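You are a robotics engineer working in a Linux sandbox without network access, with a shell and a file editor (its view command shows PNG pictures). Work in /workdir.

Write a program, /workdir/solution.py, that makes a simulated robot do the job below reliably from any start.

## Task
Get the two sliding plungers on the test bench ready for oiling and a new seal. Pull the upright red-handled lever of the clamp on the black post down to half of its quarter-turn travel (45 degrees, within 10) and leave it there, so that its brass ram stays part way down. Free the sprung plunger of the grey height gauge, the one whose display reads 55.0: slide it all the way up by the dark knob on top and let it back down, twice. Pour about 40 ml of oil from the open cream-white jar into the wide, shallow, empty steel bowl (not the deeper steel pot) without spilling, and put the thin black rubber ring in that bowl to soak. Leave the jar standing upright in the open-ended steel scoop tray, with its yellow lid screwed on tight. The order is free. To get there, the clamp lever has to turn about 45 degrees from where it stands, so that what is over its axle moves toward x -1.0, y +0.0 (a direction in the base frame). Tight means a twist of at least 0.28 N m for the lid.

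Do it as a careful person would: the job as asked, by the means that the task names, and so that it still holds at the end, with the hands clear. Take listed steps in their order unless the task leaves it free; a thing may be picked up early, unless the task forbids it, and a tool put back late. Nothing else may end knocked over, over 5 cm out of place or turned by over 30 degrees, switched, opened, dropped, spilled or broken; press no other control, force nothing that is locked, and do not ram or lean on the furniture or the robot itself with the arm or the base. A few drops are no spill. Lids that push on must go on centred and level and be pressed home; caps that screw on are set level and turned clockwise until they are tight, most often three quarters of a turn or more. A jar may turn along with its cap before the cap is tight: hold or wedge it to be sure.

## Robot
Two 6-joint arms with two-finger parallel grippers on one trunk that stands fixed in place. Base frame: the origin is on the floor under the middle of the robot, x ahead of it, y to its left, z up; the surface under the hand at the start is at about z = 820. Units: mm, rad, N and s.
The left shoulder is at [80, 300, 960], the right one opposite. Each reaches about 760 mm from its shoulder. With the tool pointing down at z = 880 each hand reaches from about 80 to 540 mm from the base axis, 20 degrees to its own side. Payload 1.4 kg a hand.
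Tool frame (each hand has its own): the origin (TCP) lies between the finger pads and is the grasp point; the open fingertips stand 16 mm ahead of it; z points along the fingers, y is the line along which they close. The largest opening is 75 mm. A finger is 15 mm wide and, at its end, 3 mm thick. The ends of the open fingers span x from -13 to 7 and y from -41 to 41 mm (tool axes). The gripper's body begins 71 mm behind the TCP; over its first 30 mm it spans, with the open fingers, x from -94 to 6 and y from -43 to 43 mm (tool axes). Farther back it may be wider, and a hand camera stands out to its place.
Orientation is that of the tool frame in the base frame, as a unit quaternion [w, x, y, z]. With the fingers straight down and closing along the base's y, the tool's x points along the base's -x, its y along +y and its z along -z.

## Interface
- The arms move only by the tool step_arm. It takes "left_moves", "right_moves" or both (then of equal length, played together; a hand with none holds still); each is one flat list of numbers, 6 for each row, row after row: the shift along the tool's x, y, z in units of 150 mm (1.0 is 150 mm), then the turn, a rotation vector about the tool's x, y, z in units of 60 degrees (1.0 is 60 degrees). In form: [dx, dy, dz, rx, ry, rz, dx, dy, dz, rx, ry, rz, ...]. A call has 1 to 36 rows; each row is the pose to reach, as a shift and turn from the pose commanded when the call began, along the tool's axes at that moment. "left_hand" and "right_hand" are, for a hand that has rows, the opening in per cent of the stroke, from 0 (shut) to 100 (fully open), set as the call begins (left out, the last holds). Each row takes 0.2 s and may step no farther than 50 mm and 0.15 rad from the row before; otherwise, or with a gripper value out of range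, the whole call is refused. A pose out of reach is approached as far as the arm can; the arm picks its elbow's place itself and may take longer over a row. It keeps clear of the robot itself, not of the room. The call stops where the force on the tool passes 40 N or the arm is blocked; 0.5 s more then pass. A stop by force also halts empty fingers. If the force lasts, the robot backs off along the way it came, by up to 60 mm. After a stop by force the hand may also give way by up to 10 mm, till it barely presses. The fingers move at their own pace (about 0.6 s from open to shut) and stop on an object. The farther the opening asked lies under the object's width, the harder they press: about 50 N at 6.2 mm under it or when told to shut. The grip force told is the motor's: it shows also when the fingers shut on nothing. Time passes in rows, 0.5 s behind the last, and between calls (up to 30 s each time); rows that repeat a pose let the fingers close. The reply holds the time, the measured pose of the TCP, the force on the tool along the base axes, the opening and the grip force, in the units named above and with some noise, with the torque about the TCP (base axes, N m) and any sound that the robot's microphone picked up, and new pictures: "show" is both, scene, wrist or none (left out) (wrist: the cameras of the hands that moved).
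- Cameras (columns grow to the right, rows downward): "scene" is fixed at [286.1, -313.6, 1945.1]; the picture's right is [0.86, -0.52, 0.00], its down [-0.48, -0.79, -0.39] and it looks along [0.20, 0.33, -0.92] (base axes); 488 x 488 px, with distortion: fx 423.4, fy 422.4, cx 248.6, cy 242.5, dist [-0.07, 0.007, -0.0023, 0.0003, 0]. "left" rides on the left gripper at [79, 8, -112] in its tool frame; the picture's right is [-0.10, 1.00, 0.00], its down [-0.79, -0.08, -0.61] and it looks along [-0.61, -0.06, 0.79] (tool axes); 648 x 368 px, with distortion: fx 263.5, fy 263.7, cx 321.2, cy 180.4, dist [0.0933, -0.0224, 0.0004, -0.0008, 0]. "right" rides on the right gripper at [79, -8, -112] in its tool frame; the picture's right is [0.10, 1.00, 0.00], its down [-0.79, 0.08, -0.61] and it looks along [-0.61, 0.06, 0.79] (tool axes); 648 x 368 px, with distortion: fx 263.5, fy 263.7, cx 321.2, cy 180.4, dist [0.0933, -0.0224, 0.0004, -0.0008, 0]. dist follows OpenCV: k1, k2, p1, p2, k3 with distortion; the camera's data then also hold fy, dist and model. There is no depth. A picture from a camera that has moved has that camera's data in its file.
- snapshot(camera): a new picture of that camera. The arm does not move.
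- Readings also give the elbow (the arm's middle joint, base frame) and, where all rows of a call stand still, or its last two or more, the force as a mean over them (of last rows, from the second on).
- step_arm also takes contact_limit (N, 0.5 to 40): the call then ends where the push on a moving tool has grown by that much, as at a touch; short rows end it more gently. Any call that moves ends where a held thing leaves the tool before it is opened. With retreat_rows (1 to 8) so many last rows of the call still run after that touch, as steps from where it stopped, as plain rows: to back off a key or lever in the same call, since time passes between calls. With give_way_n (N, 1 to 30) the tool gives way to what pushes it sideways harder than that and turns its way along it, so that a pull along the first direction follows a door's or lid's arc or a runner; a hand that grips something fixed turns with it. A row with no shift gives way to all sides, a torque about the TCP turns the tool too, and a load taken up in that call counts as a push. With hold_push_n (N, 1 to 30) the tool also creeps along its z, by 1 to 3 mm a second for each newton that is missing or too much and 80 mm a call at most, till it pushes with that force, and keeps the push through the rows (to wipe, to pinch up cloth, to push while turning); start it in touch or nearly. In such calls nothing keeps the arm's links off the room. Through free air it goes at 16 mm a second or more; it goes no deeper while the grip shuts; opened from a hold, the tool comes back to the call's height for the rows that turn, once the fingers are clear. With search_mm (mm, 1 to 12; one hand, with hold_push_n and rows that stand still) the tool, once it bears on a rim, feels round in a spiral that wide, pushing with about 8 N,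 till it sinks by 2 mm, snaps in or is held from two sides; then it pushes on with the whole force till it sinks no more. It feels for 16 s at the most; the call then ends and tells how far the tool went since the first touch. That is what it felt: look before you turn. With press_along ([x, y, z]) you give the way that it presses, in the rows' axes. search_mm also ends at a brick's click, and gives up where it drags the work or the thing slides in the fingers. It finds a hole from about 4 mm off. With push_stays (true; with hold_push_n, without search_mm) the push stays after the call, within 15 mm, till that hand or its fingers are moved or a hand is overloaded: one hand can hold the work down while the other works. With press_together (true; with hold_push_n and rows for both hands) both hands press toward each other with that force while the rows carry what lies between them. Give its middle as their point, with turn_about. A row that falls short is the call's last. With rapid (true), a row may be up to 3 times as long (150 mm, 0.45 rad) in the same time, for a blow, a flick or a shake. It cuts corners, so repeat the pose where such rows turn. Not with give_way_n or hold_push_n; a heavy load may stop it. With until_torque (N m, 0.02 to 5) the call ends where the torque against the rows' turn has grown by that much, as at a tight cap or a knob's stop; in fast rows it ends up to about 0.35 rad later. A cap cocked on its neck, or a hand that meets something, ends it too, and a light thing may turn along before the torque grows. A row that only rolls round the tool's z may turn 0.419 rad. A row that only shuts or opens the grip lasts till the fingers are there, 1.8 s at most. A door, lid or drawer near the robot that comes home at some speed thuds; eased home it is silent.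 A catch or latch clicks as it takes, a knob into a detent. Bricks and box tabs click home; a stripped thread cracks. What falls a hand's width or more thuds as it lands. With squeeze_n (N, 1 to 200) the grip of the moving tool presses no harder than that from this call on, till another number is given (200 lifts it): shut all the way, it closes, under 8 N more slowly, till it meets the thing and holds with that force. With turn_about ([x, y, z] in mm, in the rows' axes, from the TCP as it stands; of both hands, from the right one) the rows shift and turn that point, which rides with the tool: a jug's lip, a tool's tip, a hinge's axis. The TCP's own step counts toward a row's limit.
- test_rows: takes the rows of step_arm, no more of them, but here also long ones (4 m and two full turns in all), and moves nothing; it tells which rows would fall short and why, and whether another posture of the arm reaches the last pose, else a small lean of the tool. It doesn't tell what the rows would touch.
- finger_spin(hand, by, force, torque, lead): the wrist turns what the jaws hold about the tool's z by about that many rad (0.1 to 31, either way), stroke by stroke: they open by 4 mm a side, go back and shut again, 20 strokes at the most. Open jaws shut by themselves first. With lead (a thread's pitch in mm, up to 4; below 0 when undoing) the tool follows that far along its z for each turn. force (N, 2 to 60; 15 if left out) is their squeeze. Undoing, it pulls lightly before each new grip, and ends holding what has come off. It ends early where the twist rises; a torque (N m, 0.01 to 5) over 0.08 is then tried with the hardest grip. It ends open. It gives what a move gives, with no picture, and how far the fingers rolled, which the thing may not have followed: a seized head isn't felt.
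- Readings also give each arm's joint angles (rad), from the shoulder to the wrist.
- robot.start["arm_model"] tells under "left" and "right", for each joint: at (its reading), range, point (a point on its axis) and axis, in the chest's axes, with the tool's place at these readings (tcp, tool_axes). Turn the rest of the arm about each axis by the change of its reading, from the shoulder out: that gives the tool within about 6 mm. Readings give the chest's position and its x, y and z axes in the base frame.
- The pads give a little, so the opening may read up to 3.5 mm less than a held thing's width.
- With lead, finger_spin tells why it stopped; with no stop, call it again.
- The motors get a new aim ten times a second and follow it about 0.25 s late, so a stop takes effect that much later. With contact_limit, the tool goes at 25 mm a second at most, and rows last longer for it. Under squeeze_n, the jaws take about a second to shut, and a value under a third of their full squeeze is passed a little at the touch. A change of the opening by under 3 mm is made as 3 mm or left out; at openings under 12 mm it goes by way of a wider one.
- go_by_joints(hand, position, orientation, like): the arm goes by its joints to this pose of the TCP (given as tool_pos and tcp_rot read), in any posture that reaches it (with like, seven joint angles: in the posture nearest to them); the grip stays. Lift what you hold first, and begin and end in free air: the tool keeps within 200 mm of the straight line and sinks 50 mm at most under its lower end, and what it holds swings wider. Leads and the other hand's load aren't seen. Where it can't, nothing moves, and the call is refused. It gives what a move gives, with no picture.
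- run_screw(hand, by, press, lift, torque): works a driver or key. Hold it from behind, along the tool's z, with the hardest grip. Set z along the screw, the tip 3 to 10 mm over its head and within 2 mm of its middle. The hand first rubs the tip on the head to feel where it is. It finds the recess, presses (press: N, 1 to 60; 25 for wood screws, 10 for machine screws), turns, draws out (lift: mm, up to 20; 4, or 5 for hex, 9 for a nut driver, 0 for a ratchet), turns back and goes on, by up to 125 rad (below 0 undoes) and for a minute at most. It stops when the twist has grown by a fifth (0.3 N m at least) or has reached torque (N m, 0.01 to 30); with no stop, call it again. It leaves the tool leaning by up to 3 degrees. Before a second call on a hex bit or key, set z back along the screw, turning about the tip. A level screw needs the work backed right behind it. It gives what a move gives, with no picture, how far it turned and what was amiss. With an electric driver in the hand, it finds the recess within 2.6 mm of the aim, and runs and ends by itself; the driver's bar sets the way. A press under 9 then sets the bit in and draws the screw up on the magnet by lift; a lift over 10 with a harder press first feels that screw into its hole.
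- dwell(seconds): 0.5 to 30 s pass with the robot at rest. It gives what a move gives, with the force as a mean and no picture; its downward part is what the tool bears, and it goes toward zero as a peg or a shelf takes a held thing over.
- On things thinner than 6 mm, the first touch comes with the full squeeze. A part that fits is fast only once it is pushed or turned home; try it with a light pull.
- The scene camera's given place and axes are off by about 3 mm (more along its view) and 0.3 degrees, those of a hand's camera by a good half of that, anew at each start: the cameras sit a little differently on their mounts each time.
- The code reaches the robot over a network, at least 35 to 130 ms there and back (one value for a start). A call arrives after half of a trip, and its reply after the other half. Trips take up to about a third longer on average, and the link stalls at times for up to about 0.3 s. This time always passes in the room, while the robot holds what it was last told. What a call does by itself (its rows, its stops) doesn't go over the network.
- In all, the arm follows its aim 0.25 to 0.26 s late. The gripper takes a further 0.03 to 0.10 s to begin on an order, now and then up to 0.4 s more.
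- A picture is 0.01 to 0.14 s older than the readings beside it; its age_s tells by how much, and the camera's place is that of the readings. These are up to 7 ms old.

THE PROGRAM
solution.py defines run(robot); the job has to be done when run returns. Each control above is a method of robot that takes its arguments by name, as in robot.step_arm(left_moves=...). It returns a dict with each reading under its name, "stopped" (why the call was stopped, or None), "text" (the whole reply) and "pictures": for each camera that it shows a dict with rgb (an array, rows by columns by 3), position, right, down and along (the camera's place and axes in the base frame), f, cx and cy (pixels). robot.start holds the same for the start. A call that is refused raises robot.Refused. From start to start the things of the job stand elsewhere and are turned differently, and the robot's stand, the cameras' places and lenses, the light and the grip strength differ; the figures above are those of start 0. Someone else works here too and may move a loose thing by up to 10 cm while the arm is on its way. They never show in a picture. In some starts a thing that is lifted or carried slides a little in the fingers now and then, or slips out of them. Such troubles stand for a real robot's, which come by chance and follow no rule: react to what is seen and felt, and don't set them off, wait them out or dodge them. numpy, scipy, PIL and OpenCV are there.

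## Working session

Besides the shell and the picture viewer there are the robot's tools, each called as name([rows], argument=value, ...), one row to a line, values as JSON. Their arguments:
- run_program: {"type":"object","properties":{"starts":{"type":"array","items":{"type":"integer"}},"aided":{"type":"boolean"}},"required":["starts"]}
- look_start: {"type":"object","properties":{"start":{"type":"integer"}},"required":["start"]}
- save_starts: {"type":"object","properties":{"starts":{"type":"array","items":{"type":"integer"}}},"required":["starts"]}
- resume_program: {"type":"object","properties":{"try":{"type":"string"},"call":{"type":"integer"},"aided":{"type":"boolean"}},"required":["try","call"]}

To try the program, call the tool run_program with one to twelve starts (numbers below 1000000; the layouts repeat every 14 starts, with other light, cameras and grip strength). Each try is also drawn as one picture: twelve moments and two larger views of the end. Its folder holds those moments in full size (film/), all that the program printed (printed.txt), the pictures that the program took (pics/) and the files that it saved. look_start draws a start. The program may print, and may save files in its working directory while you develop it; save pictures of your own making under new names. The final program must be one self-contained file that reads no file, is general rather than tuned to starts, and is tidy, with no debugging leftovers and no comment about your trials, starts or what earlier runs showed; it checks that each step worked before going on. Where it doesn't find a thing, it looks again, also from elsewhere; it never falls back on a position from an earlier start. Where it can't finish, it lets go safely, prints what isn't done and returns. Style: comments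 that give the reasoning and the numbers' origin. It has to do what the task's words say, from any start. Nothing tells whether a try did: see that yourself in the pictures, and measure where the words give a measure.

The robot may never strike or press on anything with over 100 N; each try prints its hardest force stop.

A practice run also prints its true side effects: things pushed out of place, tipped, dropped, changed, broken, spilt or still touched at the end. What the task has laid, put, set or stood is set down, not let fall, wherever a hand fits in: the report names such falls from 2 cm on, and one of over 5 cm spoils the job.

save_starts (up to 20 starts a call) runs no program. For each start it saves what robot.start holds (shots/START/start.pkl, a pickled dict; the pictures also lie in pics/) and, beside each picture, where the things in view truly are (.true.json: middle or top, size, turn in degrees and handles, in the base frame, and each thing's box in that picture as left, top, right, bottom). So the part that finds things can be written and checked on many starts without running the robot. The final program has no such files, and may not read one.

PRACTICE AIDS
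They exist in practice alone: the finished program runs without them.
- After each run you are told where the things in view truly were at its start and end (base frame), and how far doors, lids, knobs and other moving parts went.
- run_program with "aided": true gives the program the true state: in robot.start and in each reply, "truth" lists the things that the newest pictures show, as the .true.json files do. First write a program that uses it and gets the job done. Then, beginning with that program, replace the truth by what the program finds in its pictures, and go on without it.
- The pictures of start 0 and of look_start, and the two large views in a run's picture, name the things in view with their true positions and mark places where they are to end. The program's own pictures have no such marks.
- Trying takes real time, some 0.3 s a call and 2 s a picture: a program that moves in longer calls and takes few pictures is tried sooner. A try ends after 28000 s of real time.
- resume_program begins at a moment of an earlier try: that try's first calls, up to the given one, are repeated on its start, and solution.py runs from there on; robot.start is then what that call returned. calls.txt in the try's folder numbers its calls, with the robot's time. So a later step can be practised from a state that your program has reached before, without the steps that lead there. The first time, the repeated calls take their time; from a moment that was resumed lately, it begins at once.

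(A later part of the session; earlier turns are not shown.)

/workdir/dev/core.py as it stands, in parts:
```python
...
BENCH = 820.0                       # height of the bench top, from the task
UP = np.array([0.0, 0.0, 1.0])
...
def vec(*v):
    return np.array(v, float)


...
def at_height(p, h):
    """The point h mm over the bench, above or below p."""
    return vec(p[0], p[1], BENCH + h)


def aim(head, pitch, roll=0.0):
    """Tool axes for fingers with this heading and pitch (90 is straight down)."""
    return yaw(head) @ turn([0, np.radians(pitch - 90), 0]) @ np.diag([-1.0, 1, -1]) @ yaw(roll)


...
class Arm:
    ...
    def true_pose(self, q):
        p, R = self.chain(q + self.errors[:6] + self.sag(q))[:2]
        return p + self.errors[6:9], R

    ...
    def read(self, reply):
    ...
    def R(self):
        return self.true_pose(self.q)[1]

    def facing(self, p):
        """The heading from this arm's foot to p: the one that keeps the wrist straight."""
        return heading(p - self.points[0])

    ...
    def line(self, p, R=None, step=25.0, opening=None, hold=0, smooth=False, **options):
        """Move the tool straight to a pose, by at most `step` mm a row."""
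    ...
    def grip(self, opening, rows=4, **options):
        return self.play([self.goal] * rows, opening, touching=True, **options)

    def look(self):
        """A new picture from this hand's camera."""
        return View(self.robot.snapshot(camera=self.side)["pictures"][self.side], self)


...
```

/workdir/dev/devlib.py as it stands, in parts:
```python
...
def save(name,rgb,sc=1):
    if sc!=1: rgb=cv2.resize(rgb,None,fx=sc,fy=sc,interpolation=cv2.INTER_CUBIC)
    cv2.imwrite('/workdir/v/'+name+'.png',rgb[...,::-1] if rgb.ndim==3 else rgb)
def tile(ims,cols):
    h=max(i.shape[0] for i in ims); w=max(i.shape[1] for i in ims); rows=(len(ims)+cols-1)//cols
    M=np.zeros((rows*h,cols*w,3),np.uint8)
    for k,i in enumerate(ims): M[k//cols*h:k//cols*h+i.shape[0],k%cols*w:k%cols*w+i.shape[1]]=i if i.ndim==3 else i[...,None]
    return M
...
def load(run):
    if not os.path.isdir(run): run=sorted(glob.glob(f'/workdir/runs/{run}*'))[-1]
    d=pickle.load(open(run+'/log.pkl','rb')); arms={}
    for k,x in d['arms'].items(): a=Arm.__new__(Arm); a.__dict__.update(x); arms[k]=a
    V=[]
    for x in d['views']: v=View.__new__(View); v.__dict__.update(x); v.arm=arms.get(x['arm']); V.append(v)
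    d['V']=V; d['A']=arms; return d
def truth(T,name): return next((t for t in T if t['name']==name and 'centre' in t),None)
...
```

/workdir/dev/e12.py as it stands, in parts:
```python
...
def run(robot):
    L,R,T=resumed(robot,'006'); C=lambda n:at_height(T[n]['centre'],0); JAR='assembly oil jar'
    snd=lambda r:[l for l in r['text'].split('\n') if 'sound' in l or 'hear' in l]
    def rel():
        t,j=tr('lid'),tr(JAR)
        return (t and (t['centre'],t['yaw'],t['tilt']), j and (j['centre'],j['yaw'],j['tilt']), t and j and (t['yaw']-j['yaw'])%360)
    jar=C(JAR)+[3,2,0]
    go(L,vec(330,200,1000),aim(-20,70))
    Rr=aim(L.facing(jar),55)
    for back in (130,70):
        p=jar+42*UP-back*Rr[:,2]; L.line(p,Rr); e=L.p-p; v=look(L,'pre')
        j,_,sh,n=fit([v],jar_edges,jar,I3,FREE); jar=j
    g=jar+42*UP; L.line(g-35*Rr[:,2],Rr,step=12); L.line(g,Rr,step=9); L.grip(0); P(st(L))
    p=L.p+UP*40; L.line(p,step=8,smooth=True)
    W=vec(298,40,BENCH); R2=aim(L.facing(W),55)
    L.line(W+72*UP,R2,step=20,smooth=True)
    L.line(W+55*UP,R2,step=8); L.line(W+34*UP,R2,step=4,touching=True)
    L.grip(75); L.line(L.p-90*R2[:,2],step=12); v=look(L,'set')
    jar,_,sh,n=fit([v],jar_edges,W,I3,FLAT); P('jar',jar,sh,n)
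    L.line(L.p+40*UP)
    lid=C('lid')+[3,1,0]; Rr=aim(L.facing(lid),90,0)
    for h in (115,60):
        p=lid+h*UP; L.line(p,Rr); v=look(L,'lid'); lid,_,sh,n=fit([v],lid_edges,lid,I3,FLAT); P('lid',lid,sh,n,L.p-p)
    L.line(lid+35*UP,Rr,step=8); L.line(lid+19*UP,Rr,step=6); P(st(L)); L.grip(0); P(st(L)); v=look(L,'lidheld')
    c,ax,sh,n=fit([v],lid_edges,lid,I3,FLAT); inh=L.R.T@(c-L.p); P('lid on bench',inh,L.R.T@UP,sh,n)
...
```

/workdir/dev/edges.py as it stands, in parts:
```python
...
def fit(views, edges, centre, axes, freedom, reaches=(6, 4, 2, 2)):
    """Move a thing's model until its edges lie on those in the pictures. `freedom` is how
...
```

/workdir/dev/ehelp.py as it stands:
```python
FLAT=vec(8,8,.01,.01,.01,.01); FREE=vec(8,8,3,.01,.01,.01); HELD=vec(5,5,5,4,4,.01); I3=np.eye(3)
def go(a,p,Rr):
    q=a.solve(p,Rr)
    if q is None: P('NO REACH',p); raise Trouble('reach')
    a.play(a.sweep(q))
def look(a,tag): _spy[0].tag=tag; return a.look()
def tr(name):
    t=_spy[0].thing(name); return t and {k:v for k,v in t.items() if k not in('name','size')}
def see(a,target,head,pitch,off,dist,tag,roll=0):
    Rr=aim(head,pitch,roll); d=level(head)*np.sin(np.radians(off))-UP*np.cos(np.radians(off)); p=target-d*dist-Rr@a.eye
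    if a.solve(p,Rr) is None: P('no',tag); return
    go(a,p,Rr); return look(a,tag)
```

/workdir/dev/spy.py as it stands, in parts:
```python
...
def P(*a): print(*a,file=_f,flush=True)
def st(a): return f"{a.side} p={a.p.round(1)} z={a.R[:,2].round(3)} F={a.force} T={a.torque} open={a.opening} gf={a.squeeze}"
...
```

resume_program(try="006_start7", call=36, aided=true)

```text
start 7: the program ran to its end; ended at 232 s after 141 calls; force stops 0; side effects: none; picture: runs/018_start7/film.png
truly, at the start (base frame, mm): clamp lever middle [688.0, -208.0, 1068.0], turned to 0.0 degrees (shut 0.0, open 90.0); gauge lifting knob middle [670.0, 110.0, 1030.0], slid to -0.0 (shut 0.0, open 40.0); rubber o-ring middle [304.0, -89.0, 822.0], turned 153.0 degrees; weigh bowl top [462.0, -121.0, 824.0], turned -54.0 degrees; assembly oil jar middle [519.0, 50.0, 864.0], turned -132.0 degrees; weighing bowl middle [462.0, -121.0, 848.0], turned -54.0 degrees; steel scoop tray top [395.0, 268.0, 822.0], turned 76.0 degrees; steel scoop tray middle [384.0, 246.0, 855.0], turned 76.0 degrees; lid middle [390.0, 80.0, 827.0], turned -180.0 degrees; dust cap middle [628.0, 386.0, 889.0], turned -180.0 degrees; capped sample valve middle [628.0, 386.0, 862.0], turned -180.0 degrees; water pot middle [650.0, -330.0, 865.0], turned 180.0 degrees; tally button middle [650.0, 242.0, 880.0], slid to -0.0 (shut 0.0, open 4.0); dust cap middle [628.0, 434.0, 889.0], turned -180.0 degrees; capped sample valve middle [628.0, 434.0, 862.0], turned -180.0 degrees; tally zero button middle [650.0, 215.0, 880.0], slid to -0.0 (shut 0.0, open 4.0)
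truly, at the end (base frame, mm): clamp lever middle [688.0, -208.0, 1068.0], turned to 0.0 degrees (shut 0.0, open 90.0); gauge lifting knob middle [670.0, 110.0, 1030.0], slid to -0.0 (shut 0.0, open 40.0); rubber o-ring middle [304.0, -89.0, 822.0], turned 153.0 degrees; weigh bowl top [462.0, -121.0, 824.0], turned -54.0 degrees; assembly oil jar middle [316.0, 37.0, 864.0], turned 153.0 degrees; weighing bowl middle [462.0, -121.0, 848.0], turned -54.0 degrees; steel scoop tray top [395.0, 268.0, 822.0], turned 76.0 degrees; lid middle [320.0, 162.0, 827.0], turned 165.0 degrees; steel scoop tray middle [384.0, 246.0, 855.0], turned 76.0 degrees; tally zero button middle [650.0, 215.0, 880.0], slid to -0.0 (shut 0.0, open 4.0); tally button middle [650.0, 242.0, 880.0], slid to -0.0 (shut 0.0, open 4.0); marker pen middle [632.0, -10.0, 829.0], turned -10.0 degrees; marker cap middle [623.0, -60.0, 830.0], turned -10.0 degrees; dust cap middle [628.0, 386.0, 889.0], turned -180.0 degrees; capped sample valve middle [628.0, 386.0, 862.0], turned -180.0 degrees
truly, parts that move: clamp lever turns from 0 (shut) to 90 (open) degrees: 0 at the start, 0 to 0 on the way, 0 at the end; gauge lifting knob slides from 0 (shut) to 40 (open) mm: -0 at the start, -0 to -0 on the way, -0 at the end; tally button slides from 0 (shut) to 4 (open) mm: -0 at the start, -0 to -0 on the way, -0 at the end; tally zero button slides from 0 (shut) to 4 (open) mm: -0 at the start, -0 to -0 on the way, -0 at the end; clamp ram slides from 0 (shut) to 33 (open) mm: 0 at the start, 0 to 0 on the way, 0 at the end; sprung seal head slides from 0 (shut) to 5 (open) mm: -0 at the start, -0 to -0 on the way, -0 at the end; tester power switch turns from 0 (shut) to 60 (open) degrees: 0 at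 the start, 0 to 0 on the way, 0 at the end
```

```bash
cd /workdir/dev; cat ../runs/018_start7/out.txt | cut -c1-200 | tail -n +8 | grep -v '  jar' | head -36
```

```text
lid in hand [-0.9  -2.3  17.05] [-0.01 -0.   -1.  ] 0.035566143691539764 63
HOOK (0, 2.5) [ 5.18  1.49 86.57] [-3.   2.2 -2.5] (([320.0, 162.0, 827.0], 165.0, 0), ([304.0, 25.0, 864.0], -158.0, 0), 323.0)
HOOK (0, -2.5) [ 4.06 -1.89 85.09] [-4.   5.4 -2.9] (([320.0, 162.0, 827.0], 165.0, 0), ([304.0, 25.0, 864.0], -158.0, 0), 323.0)
HOOK (0, 3.5) [ 4.77  3.15 86.07] [-2.5  4.1 -2.1] (([320.0, 162.0, 827.0], 165.0, 0), ([304.0, 25.0, 864.0], -158.0, 0), 323.0)
HOOK (-2.5, 0) [ 2.5  0.  85.6] [-3.1  3.8 -1.6] (([320.0, 162.0, 827.0], 165.0, 0), ([304.0, 25.0, 864.0], -158.0, 0), 323.0)
HOOK (2, 2) [ 7.2   2.12 85.82] [-4.6  3.7 -2.4] (([320.0, 162.0, 827.0], 165.0, 0), ([304.0, 25.0, 864.0], -158.0, 0), 323.0)
HOOK (-2, -2) [ 4.12 -3.27 86.4 ] [-4.2  5.9 -2.1] (([320.0, 162.0, 827.0], 165.0, 0), ([304.0, 25.0, 864.0], -158.0, 0), 323.0)
HOOK (2, -2) [ 7.01 -1.82 84.64] [-3.5  2.6 -1.1] (([320.0, 162.0, 827.0], 165.0, 0), ([304.0, 25.0, 864.0], -158.0, 0), 323.0)
HOOK (-2, 2) [ 2.35  2.09 84.27] [-4.7  5.  -1.2] (([320.0, 162.0, 827.0], 165.0, 0), ([304.0, 25.0, 864.0], -158.0, 0), 323.0)
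TAP (0, 0) [ 5.09 -1.61 71.4 ] [ 1.2 -0.6  2.4] (([320.0, 162.0, 827.0], 165.0, 0), ([304.0, 25.0, 864.0], -158.0, 0), 323.0)
0 11 None [ -3.92   5.34 -10.77] [-1.   1.7  3.5] [ 0.02  0.03 -0.03] [] (([320.0, 162.0, 827.0], 165.0, 0), ([304.0, 25.0, 864.0], -158.0, 0), 323.0)
100 11 None [ -2.26   4.66 -22.4 ] [-1.31  2.88  0.36] [-0.02 -0.08  0.02] [] (([320.0, 162.0, 827.0], 165.0, 0), ([317.0, 27.0, 869.0], 153.0, 14), 12.0)
100 0 None [ -2.46   3.42 -10.46] [ 3.8 -3.7 -2.4] [ 0.04 -0.07 -0.03] [] (([320.0, 162.0, 827.0], 165.0, 0), ([316.0, 33.0, 867.0], 153.0, 7), 12.0)
left p=[309.   27.4 927.8] z=[ 0.01  0.01 -1.  ] F=[ 0.1  0.1 -2.5] T=[-0.01  0.   -0.04] open=0.0 gf=45.7 (([320.0, 162.0, 827.0], 165.0, 0), ([316.0, 37.0, 864.0], 153.0, 0), 12.0)
left p=[ 296.5  160.7 1054.3] z=[ 0.19 -0.29 -0.94] F=[ 0.9 -1.   0.4] T=[ 0.04 -0.04  0.  ] open=0.0 gf=45.6 (([320.0, 162.0, 827.0], 165.0, 0), ([316.0, 37.0, 864.0], 153.0, 0), 12.0)
side [ 0.22 -0.25 -0.21] [-0.  0. -0.] 0.057821620255708694 88 [ 0.06  1.34 -0.65]
side [-0.31  0.43  2.28] [-0.01  0.01 -0.01] 0.12320481985807419 86 [0.47 1.32 1.43]
right p=[310.  142.3 996.2] z=[ 0.53  0.83 -0.15] F=[-2.2 -3.7  0.1] T=[-0.01 -0.01 -0.03] open=75.0 gf=0.1 [-1.08  0.72  1.3 ]
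right p=[311.1 143.  997.3] z=[ 0.53  0.83 -0.15] F=[-2.67 -3.17  0.06] T=[ 0.01 -0.02 -0.02] open=0.0 gf=42.8
left p=[ 296.6  161.  1054.3] z=[ 0.19 -0.29 -0.94] F=[ 1.67 -0.89  1.35] T=[ 0.07 -0.02 -0.02] open=0.0 gf=46.3
-70 0 None [ 0.84 -1.64 -2.09] [-3.57  1.43 -3.6 ] [-0.06  0.05  0.02] [] (([320.0, 162.0, 827.0], 165.0, 0), ([316.0, 37.0, 864.0], 153.0, 0), 12.0)
      R [-2.28 -2.99  0.05] tL 0.04 tR -0.06 -70.5
-45 0 None [ 1.06 -0.21 -2.23] [-3.69  1.68 -3.45] [-0.01  0.    0.01] [] (([320.0, 162.0, 827.0], 165.0, 0), ([316.0, 37.0, 864.0], 153.0, 0), 12.0)
      R [-2.02 -3.21  0.15] tL 0.01 tR -0.00 -45.2
-20 0 None [ 0.62 -0.71 -1.95] [-3.04  1.65 -3.21] [-0.04 -0.03 -0.01] [] (([320.0, 162.0, 827.0], 165.0, 0), ([316.0, 37.0, 864.0], 153.0, 0), 12.0)
      R [-2.39 -2.58  0.32] tL -0.01 tR -0.04 -20.7
5 0 None [ 0.87 -0.63  2.43] [ 1.65 -0.03 -0.39] [-0.04  0.03  0.  ] [] (([320.0, 162.0, 827.0], 165.0, 0), ([316.0, 37.0, 864.0], 153.0, 0), 12.0)
      R [-2.1  -2.8   0.44] tL 0.02 tR -0.04 4.7
17 0 None [ 0.21 -1.13  0.41] [ 2.88 -0.87  2.36] [-0.02  0.06  0.01] [] (([320.0, 162.0, 827.0], 165.0, 0), ([316.0, 37.0, 864.0], 153.0, 0), 12.0)
      R [-1.96 -2.58  0.01] tL 0.03 tR -0.04 16.7
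29 0 None [ 0.51 -0.93  0.44] [ 2.4  -0.89  2.06] [-0.01  0.03  0.03] [] (([320.0, 162.0, 827.0], 165.0, 0), ([316.0, 37.0, 864.0], 153.0, 0), 12.0)
      R [-1.8  -2.03  1.08] tL 0.04 tR -0.02 29.0
41 0 None [ 0.58 -1.13 -0.01] [ 3.14 -1.31  2.48] [0.   0.04 0.01] [] (([320.0, 162.0, 827.0], 165.0, 0), ([316.0, 37.0, 864.0], 153.0, 0), 12.0)
      R [-1.59 -1.65  0.79] tL 0.02 tR -0.03 40.9
53 0 None [ 0.88 -0.21  0.91] [ 3.48 -1.36  3.14] [-0.01  0.01  0.02] [] (([320.0, 162.0, 827.0], 165.0, 0), ([316.0, 37.0, 864.0], 153.0, 0), 12.0)
      R [-1.03 -2.36  0.87] tL 0.02 tR -0.01 52.6
```

```bash
cd /workdir/dev; head -7 ../runs/018_start7/out.txt | cut -c1-150; python3 - <<'EOF'
from devlib import *
d=load('018'); V=d['V']
for i,v in enumerate(V[:7]):
    j=truth(v.truth,'assembly oil jar'); l=truth(v.truth,'lid'); print(i,v.tag,v.call,j and (j['centre'],j['tilt']),l and (l['centre'],l['yaw']))
save('a',tile([V[i].rgb[::-1,::-1] for i in range(1,5)],2))
EOF
```

```text
left p=[522.8  51.7 862.1] z=[ 0.51 -0.28 -0.81] F=[-1.92  0.54  0.51] T=[0.03 0.02 0.11] open=65.0 gf=60.6
jar [305.47  25.27 820.  ] 0.8030130863189697 88
lid [388.91  82.5  820.  ] 0.014001647010445595 83 [-1.24 -0.96 -0.45]
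lid [388.41  83.06 820.  ] 0.0181194506585598 83 [ 0.49 -0.77 -1.42]
left p=[388.4  83.4 839.4] z=[ 0. -0. -1.] F=[-0.1 -0.5  1.6] T=[ 0.    0.08 -0.01] open=75.0 gf=0.0
left p=[387.7  84.  837.1] z=[-0.  0. -1.] F=[-2.3   1.2   0.72] T=[-0.01  0.01 -0.02] open=0.0 gf=45.4
lid on bench [ 0.48 -1.3  17.05] [ 0.  0. -1.] 0.021826907992362976 64
0 pre 3 ([519.0, 50.0, 864.0], 0) ([390.0, 80.0, 827.0], -180.0)
1 pre 5 ([519.0, 50.0, 864.0], 0) ([390.0, 80.0, 827.0], -180.0)
2 set 15 ([304.0, 25.0, 864.0], 0) ([320.0, 162.0, 827.0], 165.0)
3 lid 18 ([304.0, 25.0, 864.0], 0) ([320.0, 162.0, 827.0], 165.0)
4 lid 20 ([304.0, 25.0, 864.0], 0) ([320.0, 162.0, 827.0], 165.0)
5 lidheld 24 ([304.0, 25.0, 864.0], 0) ([320.0, 162.0, 827.0], 165.0)
6 lidup 26 ([304.0, 25.0, 864.0], 0) ([320.0, 162.0, 827.0], 165.0)
```

View /workdir/v/a.png

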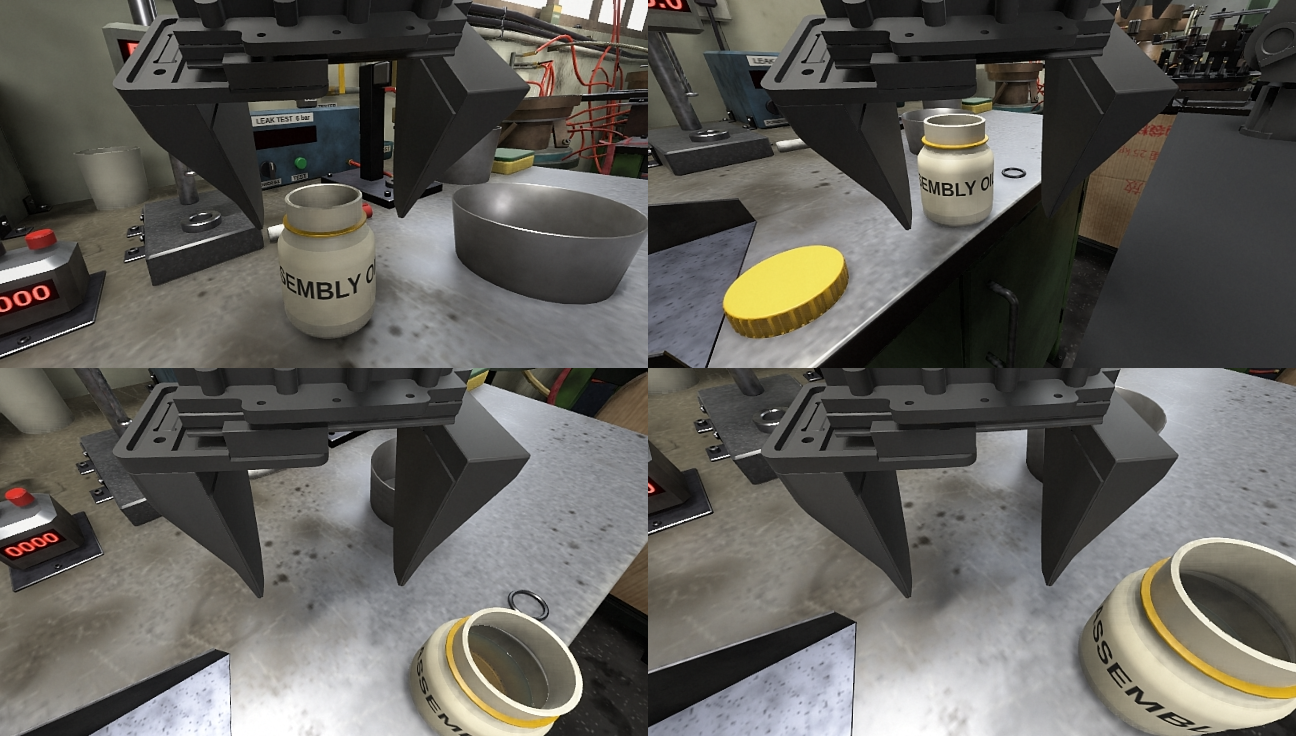

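```bash
cd /workdir/dev; python3 - <<'EOF'
from devlib import *
for run in ('017','018'):
    d=load(run); L=d['A']['left']
    for e in d['plays'][4:12]:
        print(e['call'],len(e['qs']),L.true_pose(e['qs'][-1])[0],L.true_pose(e['q1'])[0],e['F'],e['open'],e['stopped'])
    print([ (k,[l for l in r['text'].split('\n') if 'heard' in l]) for k,(n,kw,r,t) in enumerate(d['calls'][:16]) if 'heard' in r['text']])
EOF
sed -n 36,56p ../runs/018_start7/calls.txt; ls ../runs/018_start7/film
```

```text
6 5 [521.99  53.24 861.5 ] [522.05  53.78 860.41] [-5.2  2.6  0.1] 75.0 None
7 4 [522.05  53.78 860.41] [524.24  52.32 861.27] [-2.94  1.24  0.47] 65.0 None
8 9 [524.24  52.29 901.29] [521.38  54.14 891.8 ] [ 0.4 -0.2 -2.8] 65.0 None
9 18 [305.    34.95 892.03] [305.54  32.65 898.03] [ 5.5 -4.8 -2.1] 65.0 None
10 3 [305.01  34.95 875.04] [303.87  37.24 873.18] [ 0.1 -0.8  2.1] 65.0 None
11 5 [305.01  34.94 854.04] [307.79  29.35 863.36] [-1.5  1.3  4.7] 65.0 None
12 4 [305.07  34.99 854.04] [306.77  30.14 857.58] [-1.07  1.39  1.39] 74.8 None
13 8 [271.72  68.   931.34] [276.03  63.42 938.92] [-0.2  0.  -2.8] 74.8 None
[]
6 5 [521.43  53.57 861.86] [520.75  52.89 861.27] [-5.8  2.7 -0.2] 75.0 None
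7 4 [520.75  52.89 861.27] [522.84  51.72 862.12] [-1.92  0.54  0.51] 65.0 None
8 9 [522.84  51.68 902.14] [520.    53.76 892.14] [-1.1  0.4 -3.2] 65.0 None
9 18 [298.01  39.95 892.04] [372.24  39.76 904.56] [ 1.5 -1.6 -0.4] 49.0 stopped in row 12 (left hand): the held thing left the tool; the commanded pose is now the measured one
10 10 [298.01  39.95 875.04] [326.55  26.58 906.48] [ 4.7 -1.5  6.1] 49.0 None
11 16 [298.01  39.94 854.04] [334.56  17.11 897.89] [ 0.1  4.5 20.1] 49.0 None
12 4 [298.13  40.05 854.04] [286.21  44.84 837.29] [0.5  0.47 2.08] 75.0 None
13 8 [251.36  82.87 911.05] [225.81  99.06 887.37] [ 2.  -2.4  0.2] 75.0 None
[]
36 47.5 s step_arm
37 49.9 s step_arm
38 51.9 s step_arm
39 52.0 s snapshot
40 53.2 s step_arm
41 53.3 s snapshot
42 54.5 s step_arm
43 56.1 s step_arm
44 57.7 s step_arm
45 60.0 s step_arm
46 63.1 s step_arm
47 65.7 s step_arm
48 69.5 s step_arm
49 71.1 s step_arm
50 73.3 s step_arm
51 73.4 s snapshot
52 74.4 s step_arm
53 76.4 s step_arm
54 76.5 s snapshot
55 77.7 s step_arm
56 77.8 s snapshot
00_46s.png
01_58s.png
02_76s.png
03_91s.png
04_102s.png
05_116s.png
06_138s.png
07_155s.png
08_174s.png
09_195s.png
10_218s.png
11_232s.png
```

```bash
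cd /workdir/dev
sed -i 's/W=vec(298,40,BENCH)/W=vec(305,35,BENCH)/' e12.py; cat core.py edges.py models.py survey.py spy.py ehelp.py e12.py > ../solution.py
```

```text
(no output)
```

resume_program(try="006_start7", call=36, aided=true)

```text
start 7: the program ran to its end; ended at 233 s after 141 calls; force stops 0; side effects: oil jar/cap is still touched; picture: runs/019_start7/film.png
truly, at the start (base frame, mm): clamp lever middle [688.0, -208.0, 1068.0], turned to 0.0 degrees (shut 0.0, open 90.0); gauge lifting knob middle [670.0, 110.0, 1030.0], slid to -0.0 (shut 0.0, open 40.0); rubber o-ring middle [304.0, -89.0, 822.0], turned 153.0 degrees; weigh bowl top [462.0, -121.0, 824.0], turned -54.0 degrees; assembly oil jar middle [519.0, 50.0, 864.0], turned -132.0 degrees; weighing bowl middle [462.0, -121.0, 848.0], turned -54.0 degrees; steel scoop tray top [395.0, 268.0, 822.0], turned 76.0 degrees; steel scoop tray middle [384.0, 246.0, 855.0], turned 76.0 degrees; lid middle [390.0, 80.0, 827.0], turned -180.0 degrees; dust cap middle [628.0, 386.0, 889.0], turned -180.0 degrees; capped sample valve middle [628.0, 386.0, 862.0], turned -180.0 degrees; water pot middle [650.0, -330.0, 865.0], turned 180.0 degrees; tally button middle [650.0, 242.0, 880.0], slid to -0.0 (shut 0.0, open 4.0); dust cap middle [628.0, 434.0, 889.0], turned -180.0 degrees; capped sample valve middle [628.0, 434.0, 862.0], turned -180.0 degrees; tally zero button middle [650.0, 215.0, 880.0], slid to -0.0 (shut 0.0, open 4.0)
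truly, at the end (base frame, mm): clamp lever middle [688.0, -208.0, 1068.0], turned to 0.0 degrees (shut 0.0, open 90.0); gauge lifting knob middle [670.0, 110.0, 1030.0], slid to -0.0 (shut 0.0, open 40.0); rubber o-ring middle [304.0, -89.0, 822.0], turned 153.0 degrees; weigh bowl top [462.0, -121.0, 824.0], turned -54.0 degrees; assembly oil jar middle [356.0, -14.0, 864.0], turned -132.0 degrees; weighing bowl middle [462.0, -121.0, 848.0], turned -54.0 degrees; steel scoop tray top [395.0, 268.0, 822.0], turned 76.0 degrees; lid middle [300.0, 155.0, 1045.0], turned 86.0 degrees; steel scoop tray middle [384.0, 246.0, 855.0], turned 76.0 degrees; tally zero button middle [650.0, 215.0, 880.0], slid to -0.0 (shut 0.0, open 4.0); tally button middle [650.0, 242.0, 880.0], slid to -0.0 (shut 0.0, open 4.0); marker pen middle [632.0, -10.0, 829.0], turned -10.0 degrees; marker cap middle [623.0, -60.0, 830.0], turned -10.0 degrees; dust cap middle [628.0, 386.0, 889.0], turned -180.0 degrees; capped sample valve middle [628.0, 386.0, 862.0], turned -180.0 degrees
truly, parts that move: clamp lever turns from 0 (shut) to 90 (open) degrees: 0 at the start, 0 to 0 on the way, 0 at the end; gauge lifting knob slides from 0 (shut) to 40 (open) mm: -0 at the start, -0 to -0 on the way, -0 at the end; tally button slides from 0 (shut) to 4 (open) mm: -0 at the start, -0 to -0 on the way, -0 at the end; tally zero button slides from 0 (shut) to 4 (open) mm: -0 at the start, -0 to -0 on the way, -0 at the end; clamp ram slides from 0 (shut) to 33 (open) mm: 0 at the start, 0 to 0 on the way, 0 at the end; sprung seal head slides from 0 (shut) to 5 (open) mm: -0 at the start, -0 to -0 on the way, -0 at the end; tester power switch turns from 0 (shut) to 60 (open) degrees: 0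 at the start, 0 to 0 on the way, 0 at the end
```

```bash
cd /workdir/dev; cat ../runs/019_start7/out.txt | cut -c1-200 | head -34; python3 - <<'EOF'
from devlib import *
d=load('019'); L=d['A']['left']
for e in d['plays']:
    if e['stopped']: print(e['call'],len(e['qs']),L.true_pose(e['qs'][-1])[0],L.true_pose(e['q1'])[0],e['F'],e['open'],e['stopped'])
EOF
```

```text
left p=[521.1  52.8 862.3] z=[ 0.5  -0.28 -0.82] F=[-5.18  2.42  0.5 ] T=[ 0.05 -0.09  0.09] open=65.2 gf=60.7
jar [305.02  38.44 820.  ] 0.10598094016313553 135
lid [393.35  82.78 820.  ] 0.9638554453849792 83 [-0.95  0.66 -0.3 ]
lid [393.25  82.36 820.  ] 0.9036144614219666 83 [ 1.44 -0.47  0.74]
left p=[393.3  82.7 839.6] z=[ 0.  0. -1.] F=[ 0.3 -1.2  2.2] T=[0.   0.03 0.01] open=75.0 gf=0.0
left p=[393.   83.5 837.9] z=[-0.    0.01 -1.  ] F=[-1.39  0.65  1.71] T=[-0.05 -0.05 -0.02] open=56.2 gf=60.0
lid on bench [-0.46  0.43 17.87] [ 0.01  0.   -1.  ] 0.982758641242981 58
lid in hand [-0.71  0.07 17.94] [ 0.    0.02 -1.  ] 1.0 58
  jar [300.5   41.87 820.  ] 0.19 101
HOOK (0, 2.5) [ 5.78  4.03 85.6 ] [-3.3  4.8 -1.6] (([305.0, 39.0, 913.0], -94.0, 8), ([357.0, -10.0, 864.0], -136.0, 0), 42.0)
  jar [299.53  38.14 820.  ] 0.09 116
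HOOK (0, -2.5) [ 5.27 -2.74 85.59] [-2.2  1.3 -0.6] (([299.0, 31.0, 913.0], -94.0, 7), ([357.0, -10.0, 864.0], -136.0, 0), 42.0)
  jar [300.21  36.98 820.  ] 0.06 102
HOOK (0, 3.5) [ 4.05  2.99 86.09] [-4.5  5.3 -1.4] (([303.0, 34.0, 913.0], -94.0, 8), ([357.0, -10.0, 864.0], -136.0, 0), 42.0)
  jar [298.88  35.04 820.  ] 0.08 109
HOOK (-2.5, 0) [ 2.83  0.29 86.23] [-5.6  4.9 -1.9] (([298.0, 32.0, 913.0], -94.0, 8), ([357.0, -10.0, 864.0], -136.0, 0), 42.0)
  jar [299.38  34.05 820.  ] 0.09 107
HOOK (2, 2) [ 7.65  2.43 86.03] [-4.1  4.2 -1.6] (([304.0, 29.0, 913.0], -94.0, 7), ([357.0, -10.0, 864.0], -136.0, 0), 42.0)
  jar [299.8   33.74 820.  ] 0.1 106
HOOK (-2, -2) [ 3.3  -3.31 86.96] [-5.2  6.2 -2.1] (([298.0, 27.0, 914.0], -94.0, 8), ([357.0, -10.0, 864.0], -136.0, 0), 42.0)
  jar [300.29  35.25 820.  ] 0.08 100
HOOK (2, -2) [ 6.41 -1.41 85.54] [-2.6  3.5 -1.5] (([301.0, 28.0, 913.0], -94.0, 8), ([357.0, -10.0, 864.0], -136.0, 0), 42.0)
  jar [299.85  34.01 820.  ] 0.09 107
HOOK (-2, 2) [ 2.66  1.24 85.39] [-4.9  4.8 -1.9] (([300.0, 31.0, 912.0], -94.0, 7), ([357.0, -10.0, 864.0], -136.0, 0), 42.0)
  jar [300.42  34.57 820.  ] 0.1 100
TAP (0, 0) [ 5.86 -0.71 74.39] [ 1.4 -0.1  0.9] (([302.0, 27.0, 902.0], -94.0, 0), ([357.0, -10.0, 864.0], -136.0, 0), 42.0)
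0 11 None [ -5.71   8.75 -19.87] [0.2 0.8 0.8] [-0.07  0.08 -0.02] [] (([297.0, 36.0, 885.0], -94.0, 4), ([357.0, -10.0, 864.0], -136.0, 0), 42.0)
100 11 None [ -0.81   4.34 -21.23] [-4.57  5.06 -1.12] [ 0.03 -0.05  0.02] [] (([302.0, 33.0, 884.0], 166.0, 3), ([356.0, -14.0, 864.0], -132.0, 0), 298.0)
100 0 None [-0.01  1.1  -6.46] [ 3.3 -3.  -1.6] [0.01 0.06 0.  ] [] (([303.0, 30.0, 899.0], 166.0, 1), ([356.0, -14.0, 864.0], -132.0, 0), 298.0)
left p=[304.8  32.6 937.1] z=[ 0.01  0.   -1.  ] F=[-3.6  1.2 -2. ] T=[-0.05 -0.02 -0.01] open=56.2 gf=59.8 (([302.0, 30.0, 926.0], 166.0, 0), ([356.0, -14.0, 864.0], -132.0, 0), 298.0)
left p=[ 298.3  159.8 1057.8] z=[ 0.2  -0.3  -0.93] F=[ 1.2 -1.4  1. ] T=[ 0.03 -0.06 -0.01] open=56.2 gf=59.6 (([298.0, 153.0, 1049.0], -85.0, 22), ([356.0, -14.0, 864.0], -132.0, 0), 47.0)
side [-0.45  1.21  0.03] [ 0. -0.  0.] 0.2429833859205246 88 [ 0.29  1.06 -0.85]
side [ 1.12 -0.23  1.52] [ 0. -0.  0.] 0.18980012834072113 85 [-0.7   1.21 -0.27]
right p=[312.2 141.2 995.1] z=[ 0.54  0.83 -0.16] F=[-2.5 -4.  -0.8] T=[ 0.07  0.   -0.03] open=75.0 gf=0.0 [-0.62  0.02 -1.77]
9 18 [305.    34.95 892.03] [439.    43.37 902.49] [-1.5  0.6 -0.7] 45.0 stopped in row 8 (left hand): the held thing left the tool; the commanded pose is now the measured one
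```

```bash
cd /workdir/dev; python3 - <<'EOF'
s=open('e12.py').read()
a=s.index("    Rr=aim(L.facing(jar),55)"); b=s.index("    L.line(W+55*UP")
s=s[:a]+'''    W=vec(305,35,BENCH); R2=aim(L.facing(W),55)
    while True:
        Rr=aim(L.facing(jar),55)
        for back in (130,70):
            p=jar+42*UP-back*Rr[:,2]; L.line(p,Rr); e=L.p-p; v=look(L,'pre')
            j,_,sh,n=fit([v],jar_edges,jar,I3,FREE); jar=j
        g=jar+42*UP; L.line(g-35*Rr[:,2],Rr,step=12); L.line(g,Rr,step=9); L.grip(0); P(st(L))
        p=L.p+UP*35; r=L.line(p,step=8,smooth=True)
        if not r['stopped']: r=L.line(W+65*UP,R2,step=20,smooth=True)
        if not r['stopped']: break
        P('SLIP',r['text']); look(L,'slip'); P(rel()); L.grip(75); L.line(L.p-60*L.R[:,2],step=10); look(L,'slip'); P(rel()); jar=at_height(tr(JAR)['centre'],0)+[3,2,0]
'''+s[b:]
open('e12.py','w').write(s)
EOF
cat core.py edges.py models.py survey.py spy.py ehelp.py e12.py > ../solution.py
```

```text
(no output)
```

resume_program(try="006_start7", call=36, aided=true)

```text
start 7: the program crashed; ended at 80 s after 24 calls; force stops 0; side effects: oil jar/cap is still touched; picture: runs/020_start7/film.png
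truly, at the start (base frame, mm): clamp lever middle [688.0, -208.0, 1068.0], turned to 0.0 degrees (shut 0.0, open 90.0); gauge lifting knob middle [670.0, 110.0, 1030.0], slid to -0.0 (shut 0.0, open 40.0); rubber o-ring middle [304.0, -89.0, 822.0], turned 153.0 degrees; weigh bowl top [462.0, -121.0, 824.0], turned -54.0 degrees; assembly oil jar middle [519.0, 50.0, 864.0], turned -132.0 degrees; weighing bowl middle [462.0, -121.0, 848.0], turned -54.0 degrees; steel scoop tray top [395.0, 268.0, 822.0], turned 76.0 degrees; steel scoop tray middle [384.0, 246.0, 855.0], turned 76.0 degrees; lid middle [390.0, 80.0, 827.0], turned -180.0 degrees; dust cap middle [628.0, 386.0, 889.0], turned -180.0 degrees; capped sample valve middle [628.0, 386.0, 862.0], turned -180.0 degrees; water pot middle [650.0, -330.0, 865.0], turned 180.0 degrees; tally button middle [650.0, 242.0, 880.0], slid to -0.0 (shut 0.0, open 4.0); dust cap middle [628.0, 434.0, 889.0], turned -180.0 degrees; capped sample valve middle [628.0, 434.0, 862.0], turned -180.0 degrees; tally zero button middle [650.0, 215.0, 880.0], slid to -0.0 (shut 0.0, open 4.0)
truly, at the end (base frame, mm): clamp lever middle [688.0, -208.0, 1068.0], turned to 0.0 degrees (shut 0.0, open 90.0); gauge lifting knob middle [670.0, 110.0, 1030.0], slid to -0.0 (shut 0.0, open 40.0); rubber o-ring middle [304.0, -89.0, 822.0], turned 153.0 degrees; weigh bowl top [462.0, -121.0, 824.0], turned -54.0 degrees; assembly oil jar middle [307.0, 29.0, 864.0], turned -153.0 degrees; weighing bowl middle [462.0, -121.0, 848.0], turned -54.0 degrees; steel scoop tray top [395.0, 268.0, 822.0], turned 76.0 degrees; lid middle [390.0, 81.0, 828.0], turned 179.0 degrees; steel scoop tray middle [384.0, 246.0, 855.0], turned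 76.0 degrees; marker pen middle [632.0, -10.0, 829.0], turned -10.0 degrees; marker cap middle [623.0, -60.0, 830.0], turned -10.0 degrees; tally zero button middle [650.0, 215.0, 880.0], slid to -0.0 (shut 0.0, open 4.0); tally button middle [650.0, 242.0, 880.0], slid to -0.0 (shut 0.0, open 4.0); sample valve middle [672.0, 338.0, 862.0], turned -180.0 degrees; sprung seal head middle [660.0, -180.0, 929.0], slid to -0.0 (shut 0.0, open 5.0); capped sample valve middle [628.0, 386.0, 862.0], turned -180.0 degrees
truly, parts that move: clamp lever turns from 0 (shut) to 90 (open) degrees: 0 at the start, 0 to 0 on the way, 0 at the end; gauge lifting knob slides from 0 (shut) to 40 (open) mm: -0 at the start, -0 to -0 on the way, -0 at the end; tally button slides from 0 (shut) to 4 (open) mm: -0 at the start, -0 to -0 on the way, -0 at the end; tally zero button slides from 0 (shut) to 4 (open) mm: -0 at the start, -0 to -0 on the way, -0 at the end; clamp ram slides from 0 (shut) to 33 (open) mm: 0 at the start, 0 to 0 on the way, 0 at the end; sprung seal head slides from 0 (shut) to 5 (open) mm: -0 at the start, -0 to -0 on the way, -0 at the end; tester power switch turns from 0 (shut) to 60 (open) degrees: 0 at the start, 0 to 0 on the way, 0 at the end
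Traceback (most recent call last):
  File "solution.py", line 654, in run
    try: main(r)
         ~~~~^^^
  File "solution.py", line 714, in run
    L.line(lid+135*UP,step=12); v=look(L,'lidup')
    ~~~~~~^^^^^^^^^^^^^^^^^^^^
  File "solution.py", line 238, in line
    raise Trouble(f"the {self.side} hand cannot reach {np.round(p)}")
<run_path>.Trouble: the left hand cannot reach [393.  82. 955.]
```

```bash
cd /workdir/dev; sed -i "s/L.line(lid+135\*UP,step=12)/L.line(lid+135*UP,aim(L.facing(lid),80),step=12)/" e12.py; cat core.py edges.py models.py survey.py spy.py ehelp.py e12.py > ../solution.py
```

```text
(no output)
```

resume_program(try="006_start7", call=36, aided=true)

```text
start 7: the program ran to its end; ended at 252 s after 171 calls; force stops 0; side effects: oil jar/cap is still touched; picture: runs/021_start7/film.png
truly, at the start (base frame, mm): clamp lever middle [688.0, -208.0, 1068.0], turned to 0.0 degrees (shut 0.0, open 90.0); gauge lifting knob middle [670.0, 110.0, 1030.0], slid to -0.0 (shut 0.0, open 40.0); rubber o-ring middle [304.0, -89.0, 822.0], turned 153.0 degrees; weigh bowl top [462.0, -121.0, 824.0], turned -54.0 degrees; assembly oil jar middle [519.0, 50.0, 864.0], turned -132.0 degrees; weighing bowl middle [462.0, -121.0, 848.0], turned -54.0 degrees; steel scoop tray top [395.0, 268.0, 822.0], turned 76.0 degrees; steel scoop tray middle [384.0, 246.0, 855.0], turned 76.0 degrees; lid middle [390.0, 80.0, 827.0], turned -180.0 degrees; dust cap middle [628.0, 386.0, 889.0], turned -180.0 degrees; capped sample valve middle [628.0, 386.0, 862.0], turned -180.0 degrees; water pot middle [650.0, -330.0, 865.0], turned 180.0 degrees; tally button middle [650.0, 242.0, 880.0], slid to -0.0 (shut 0.0, open 4.0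); dust cap middle [628.0, 434.0, 889.0], turned -180.0 degrees; capped sample valve middle [628.0, 434.0, 862.0], turned -180.0 degrees; tally zero button middle [650.0, 215.0, 880.0], slid to -0.0 (shut 0.0, open 4.0)
truly, at the end (base frame, mm): clamp lever middle [688.0, -208.0, 1068.0], turned to 0.0 degrees (shut 0.0, open 90.0); gauge lifting knob middle [670.0, 110.0, 1030.0], slid to -0.0 (shut 0.0, open 40.0); rubber o-ring middle [304.0, -89.0, 822.0], turned 153.0 degrees; weigh bowl top [462.0, -121.0, 824.0], turned -54.0 degrees; assembly oil jar middle [310.0, 147.0, 1009.0], turned -46.0 degrees; weighing bowl middle [462.0, -121.0, 848.0], turned -54.0 degrees; steel scoop tray top [395.0, 268.0, 822.0], turned 76.0 degrees; lid middle [303.0, 159.0, 1046.0], turned 87.0 degrees; steel scoop tray middle [384.0, 246.0, 855.0], turned 76.0 degrees; tally zero button middle [650.0, 215.0, 880.0], slid to -0.0 (shut 0.0, open 4.0); tally button middle [650.0, 242.0, 880.0], slid to -0.0 (shut 0.0, open 4.0); marker pen middle [632.0, -10.0, 829.0], turned -10.0 degrees; marker cap middle [623.0, -60.0, 830.0], turned -10.0 degrees; dust cap middle [628.0, 386.0, 889.0], turned -180.0 degrees; capped sample valve middle [628.0, 386.0, 862.0], turned -180.0 degrees
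truly, parts that move: clamp lever turns from 0 (shut) to 90 (open) degrees: 0 at the start, 0 to 0 on the way, 0 at the end; gauge lifting knob slides from 0 (shut) to 40 (open) mm: -0 at the start, -0 to -0 on the way, -0 at the end; tally button slides from 0 (shut) to 4 (open) mm: -0 at the start, -0 to -0 on the way, -0 at the end; tally zero button slides from 0 (shut) to 4 (open) mm: -0 at the start, -0 to -0 on the way, -0 at the end; clamp ram slides from 0 (shut) to 33 (open) mm: 0 at the start, 0 to 0 on the way, 0 at the end; sprung seal head slides from 0 (shut) to 5 (open) mm: -0 at the start, -0 to -0 on the way, -0 at the end; tester power switch turns from 0 (shut) to 60 (open) degrees: 0 at the start, 0 to 0 on the way, 0 at the end
```

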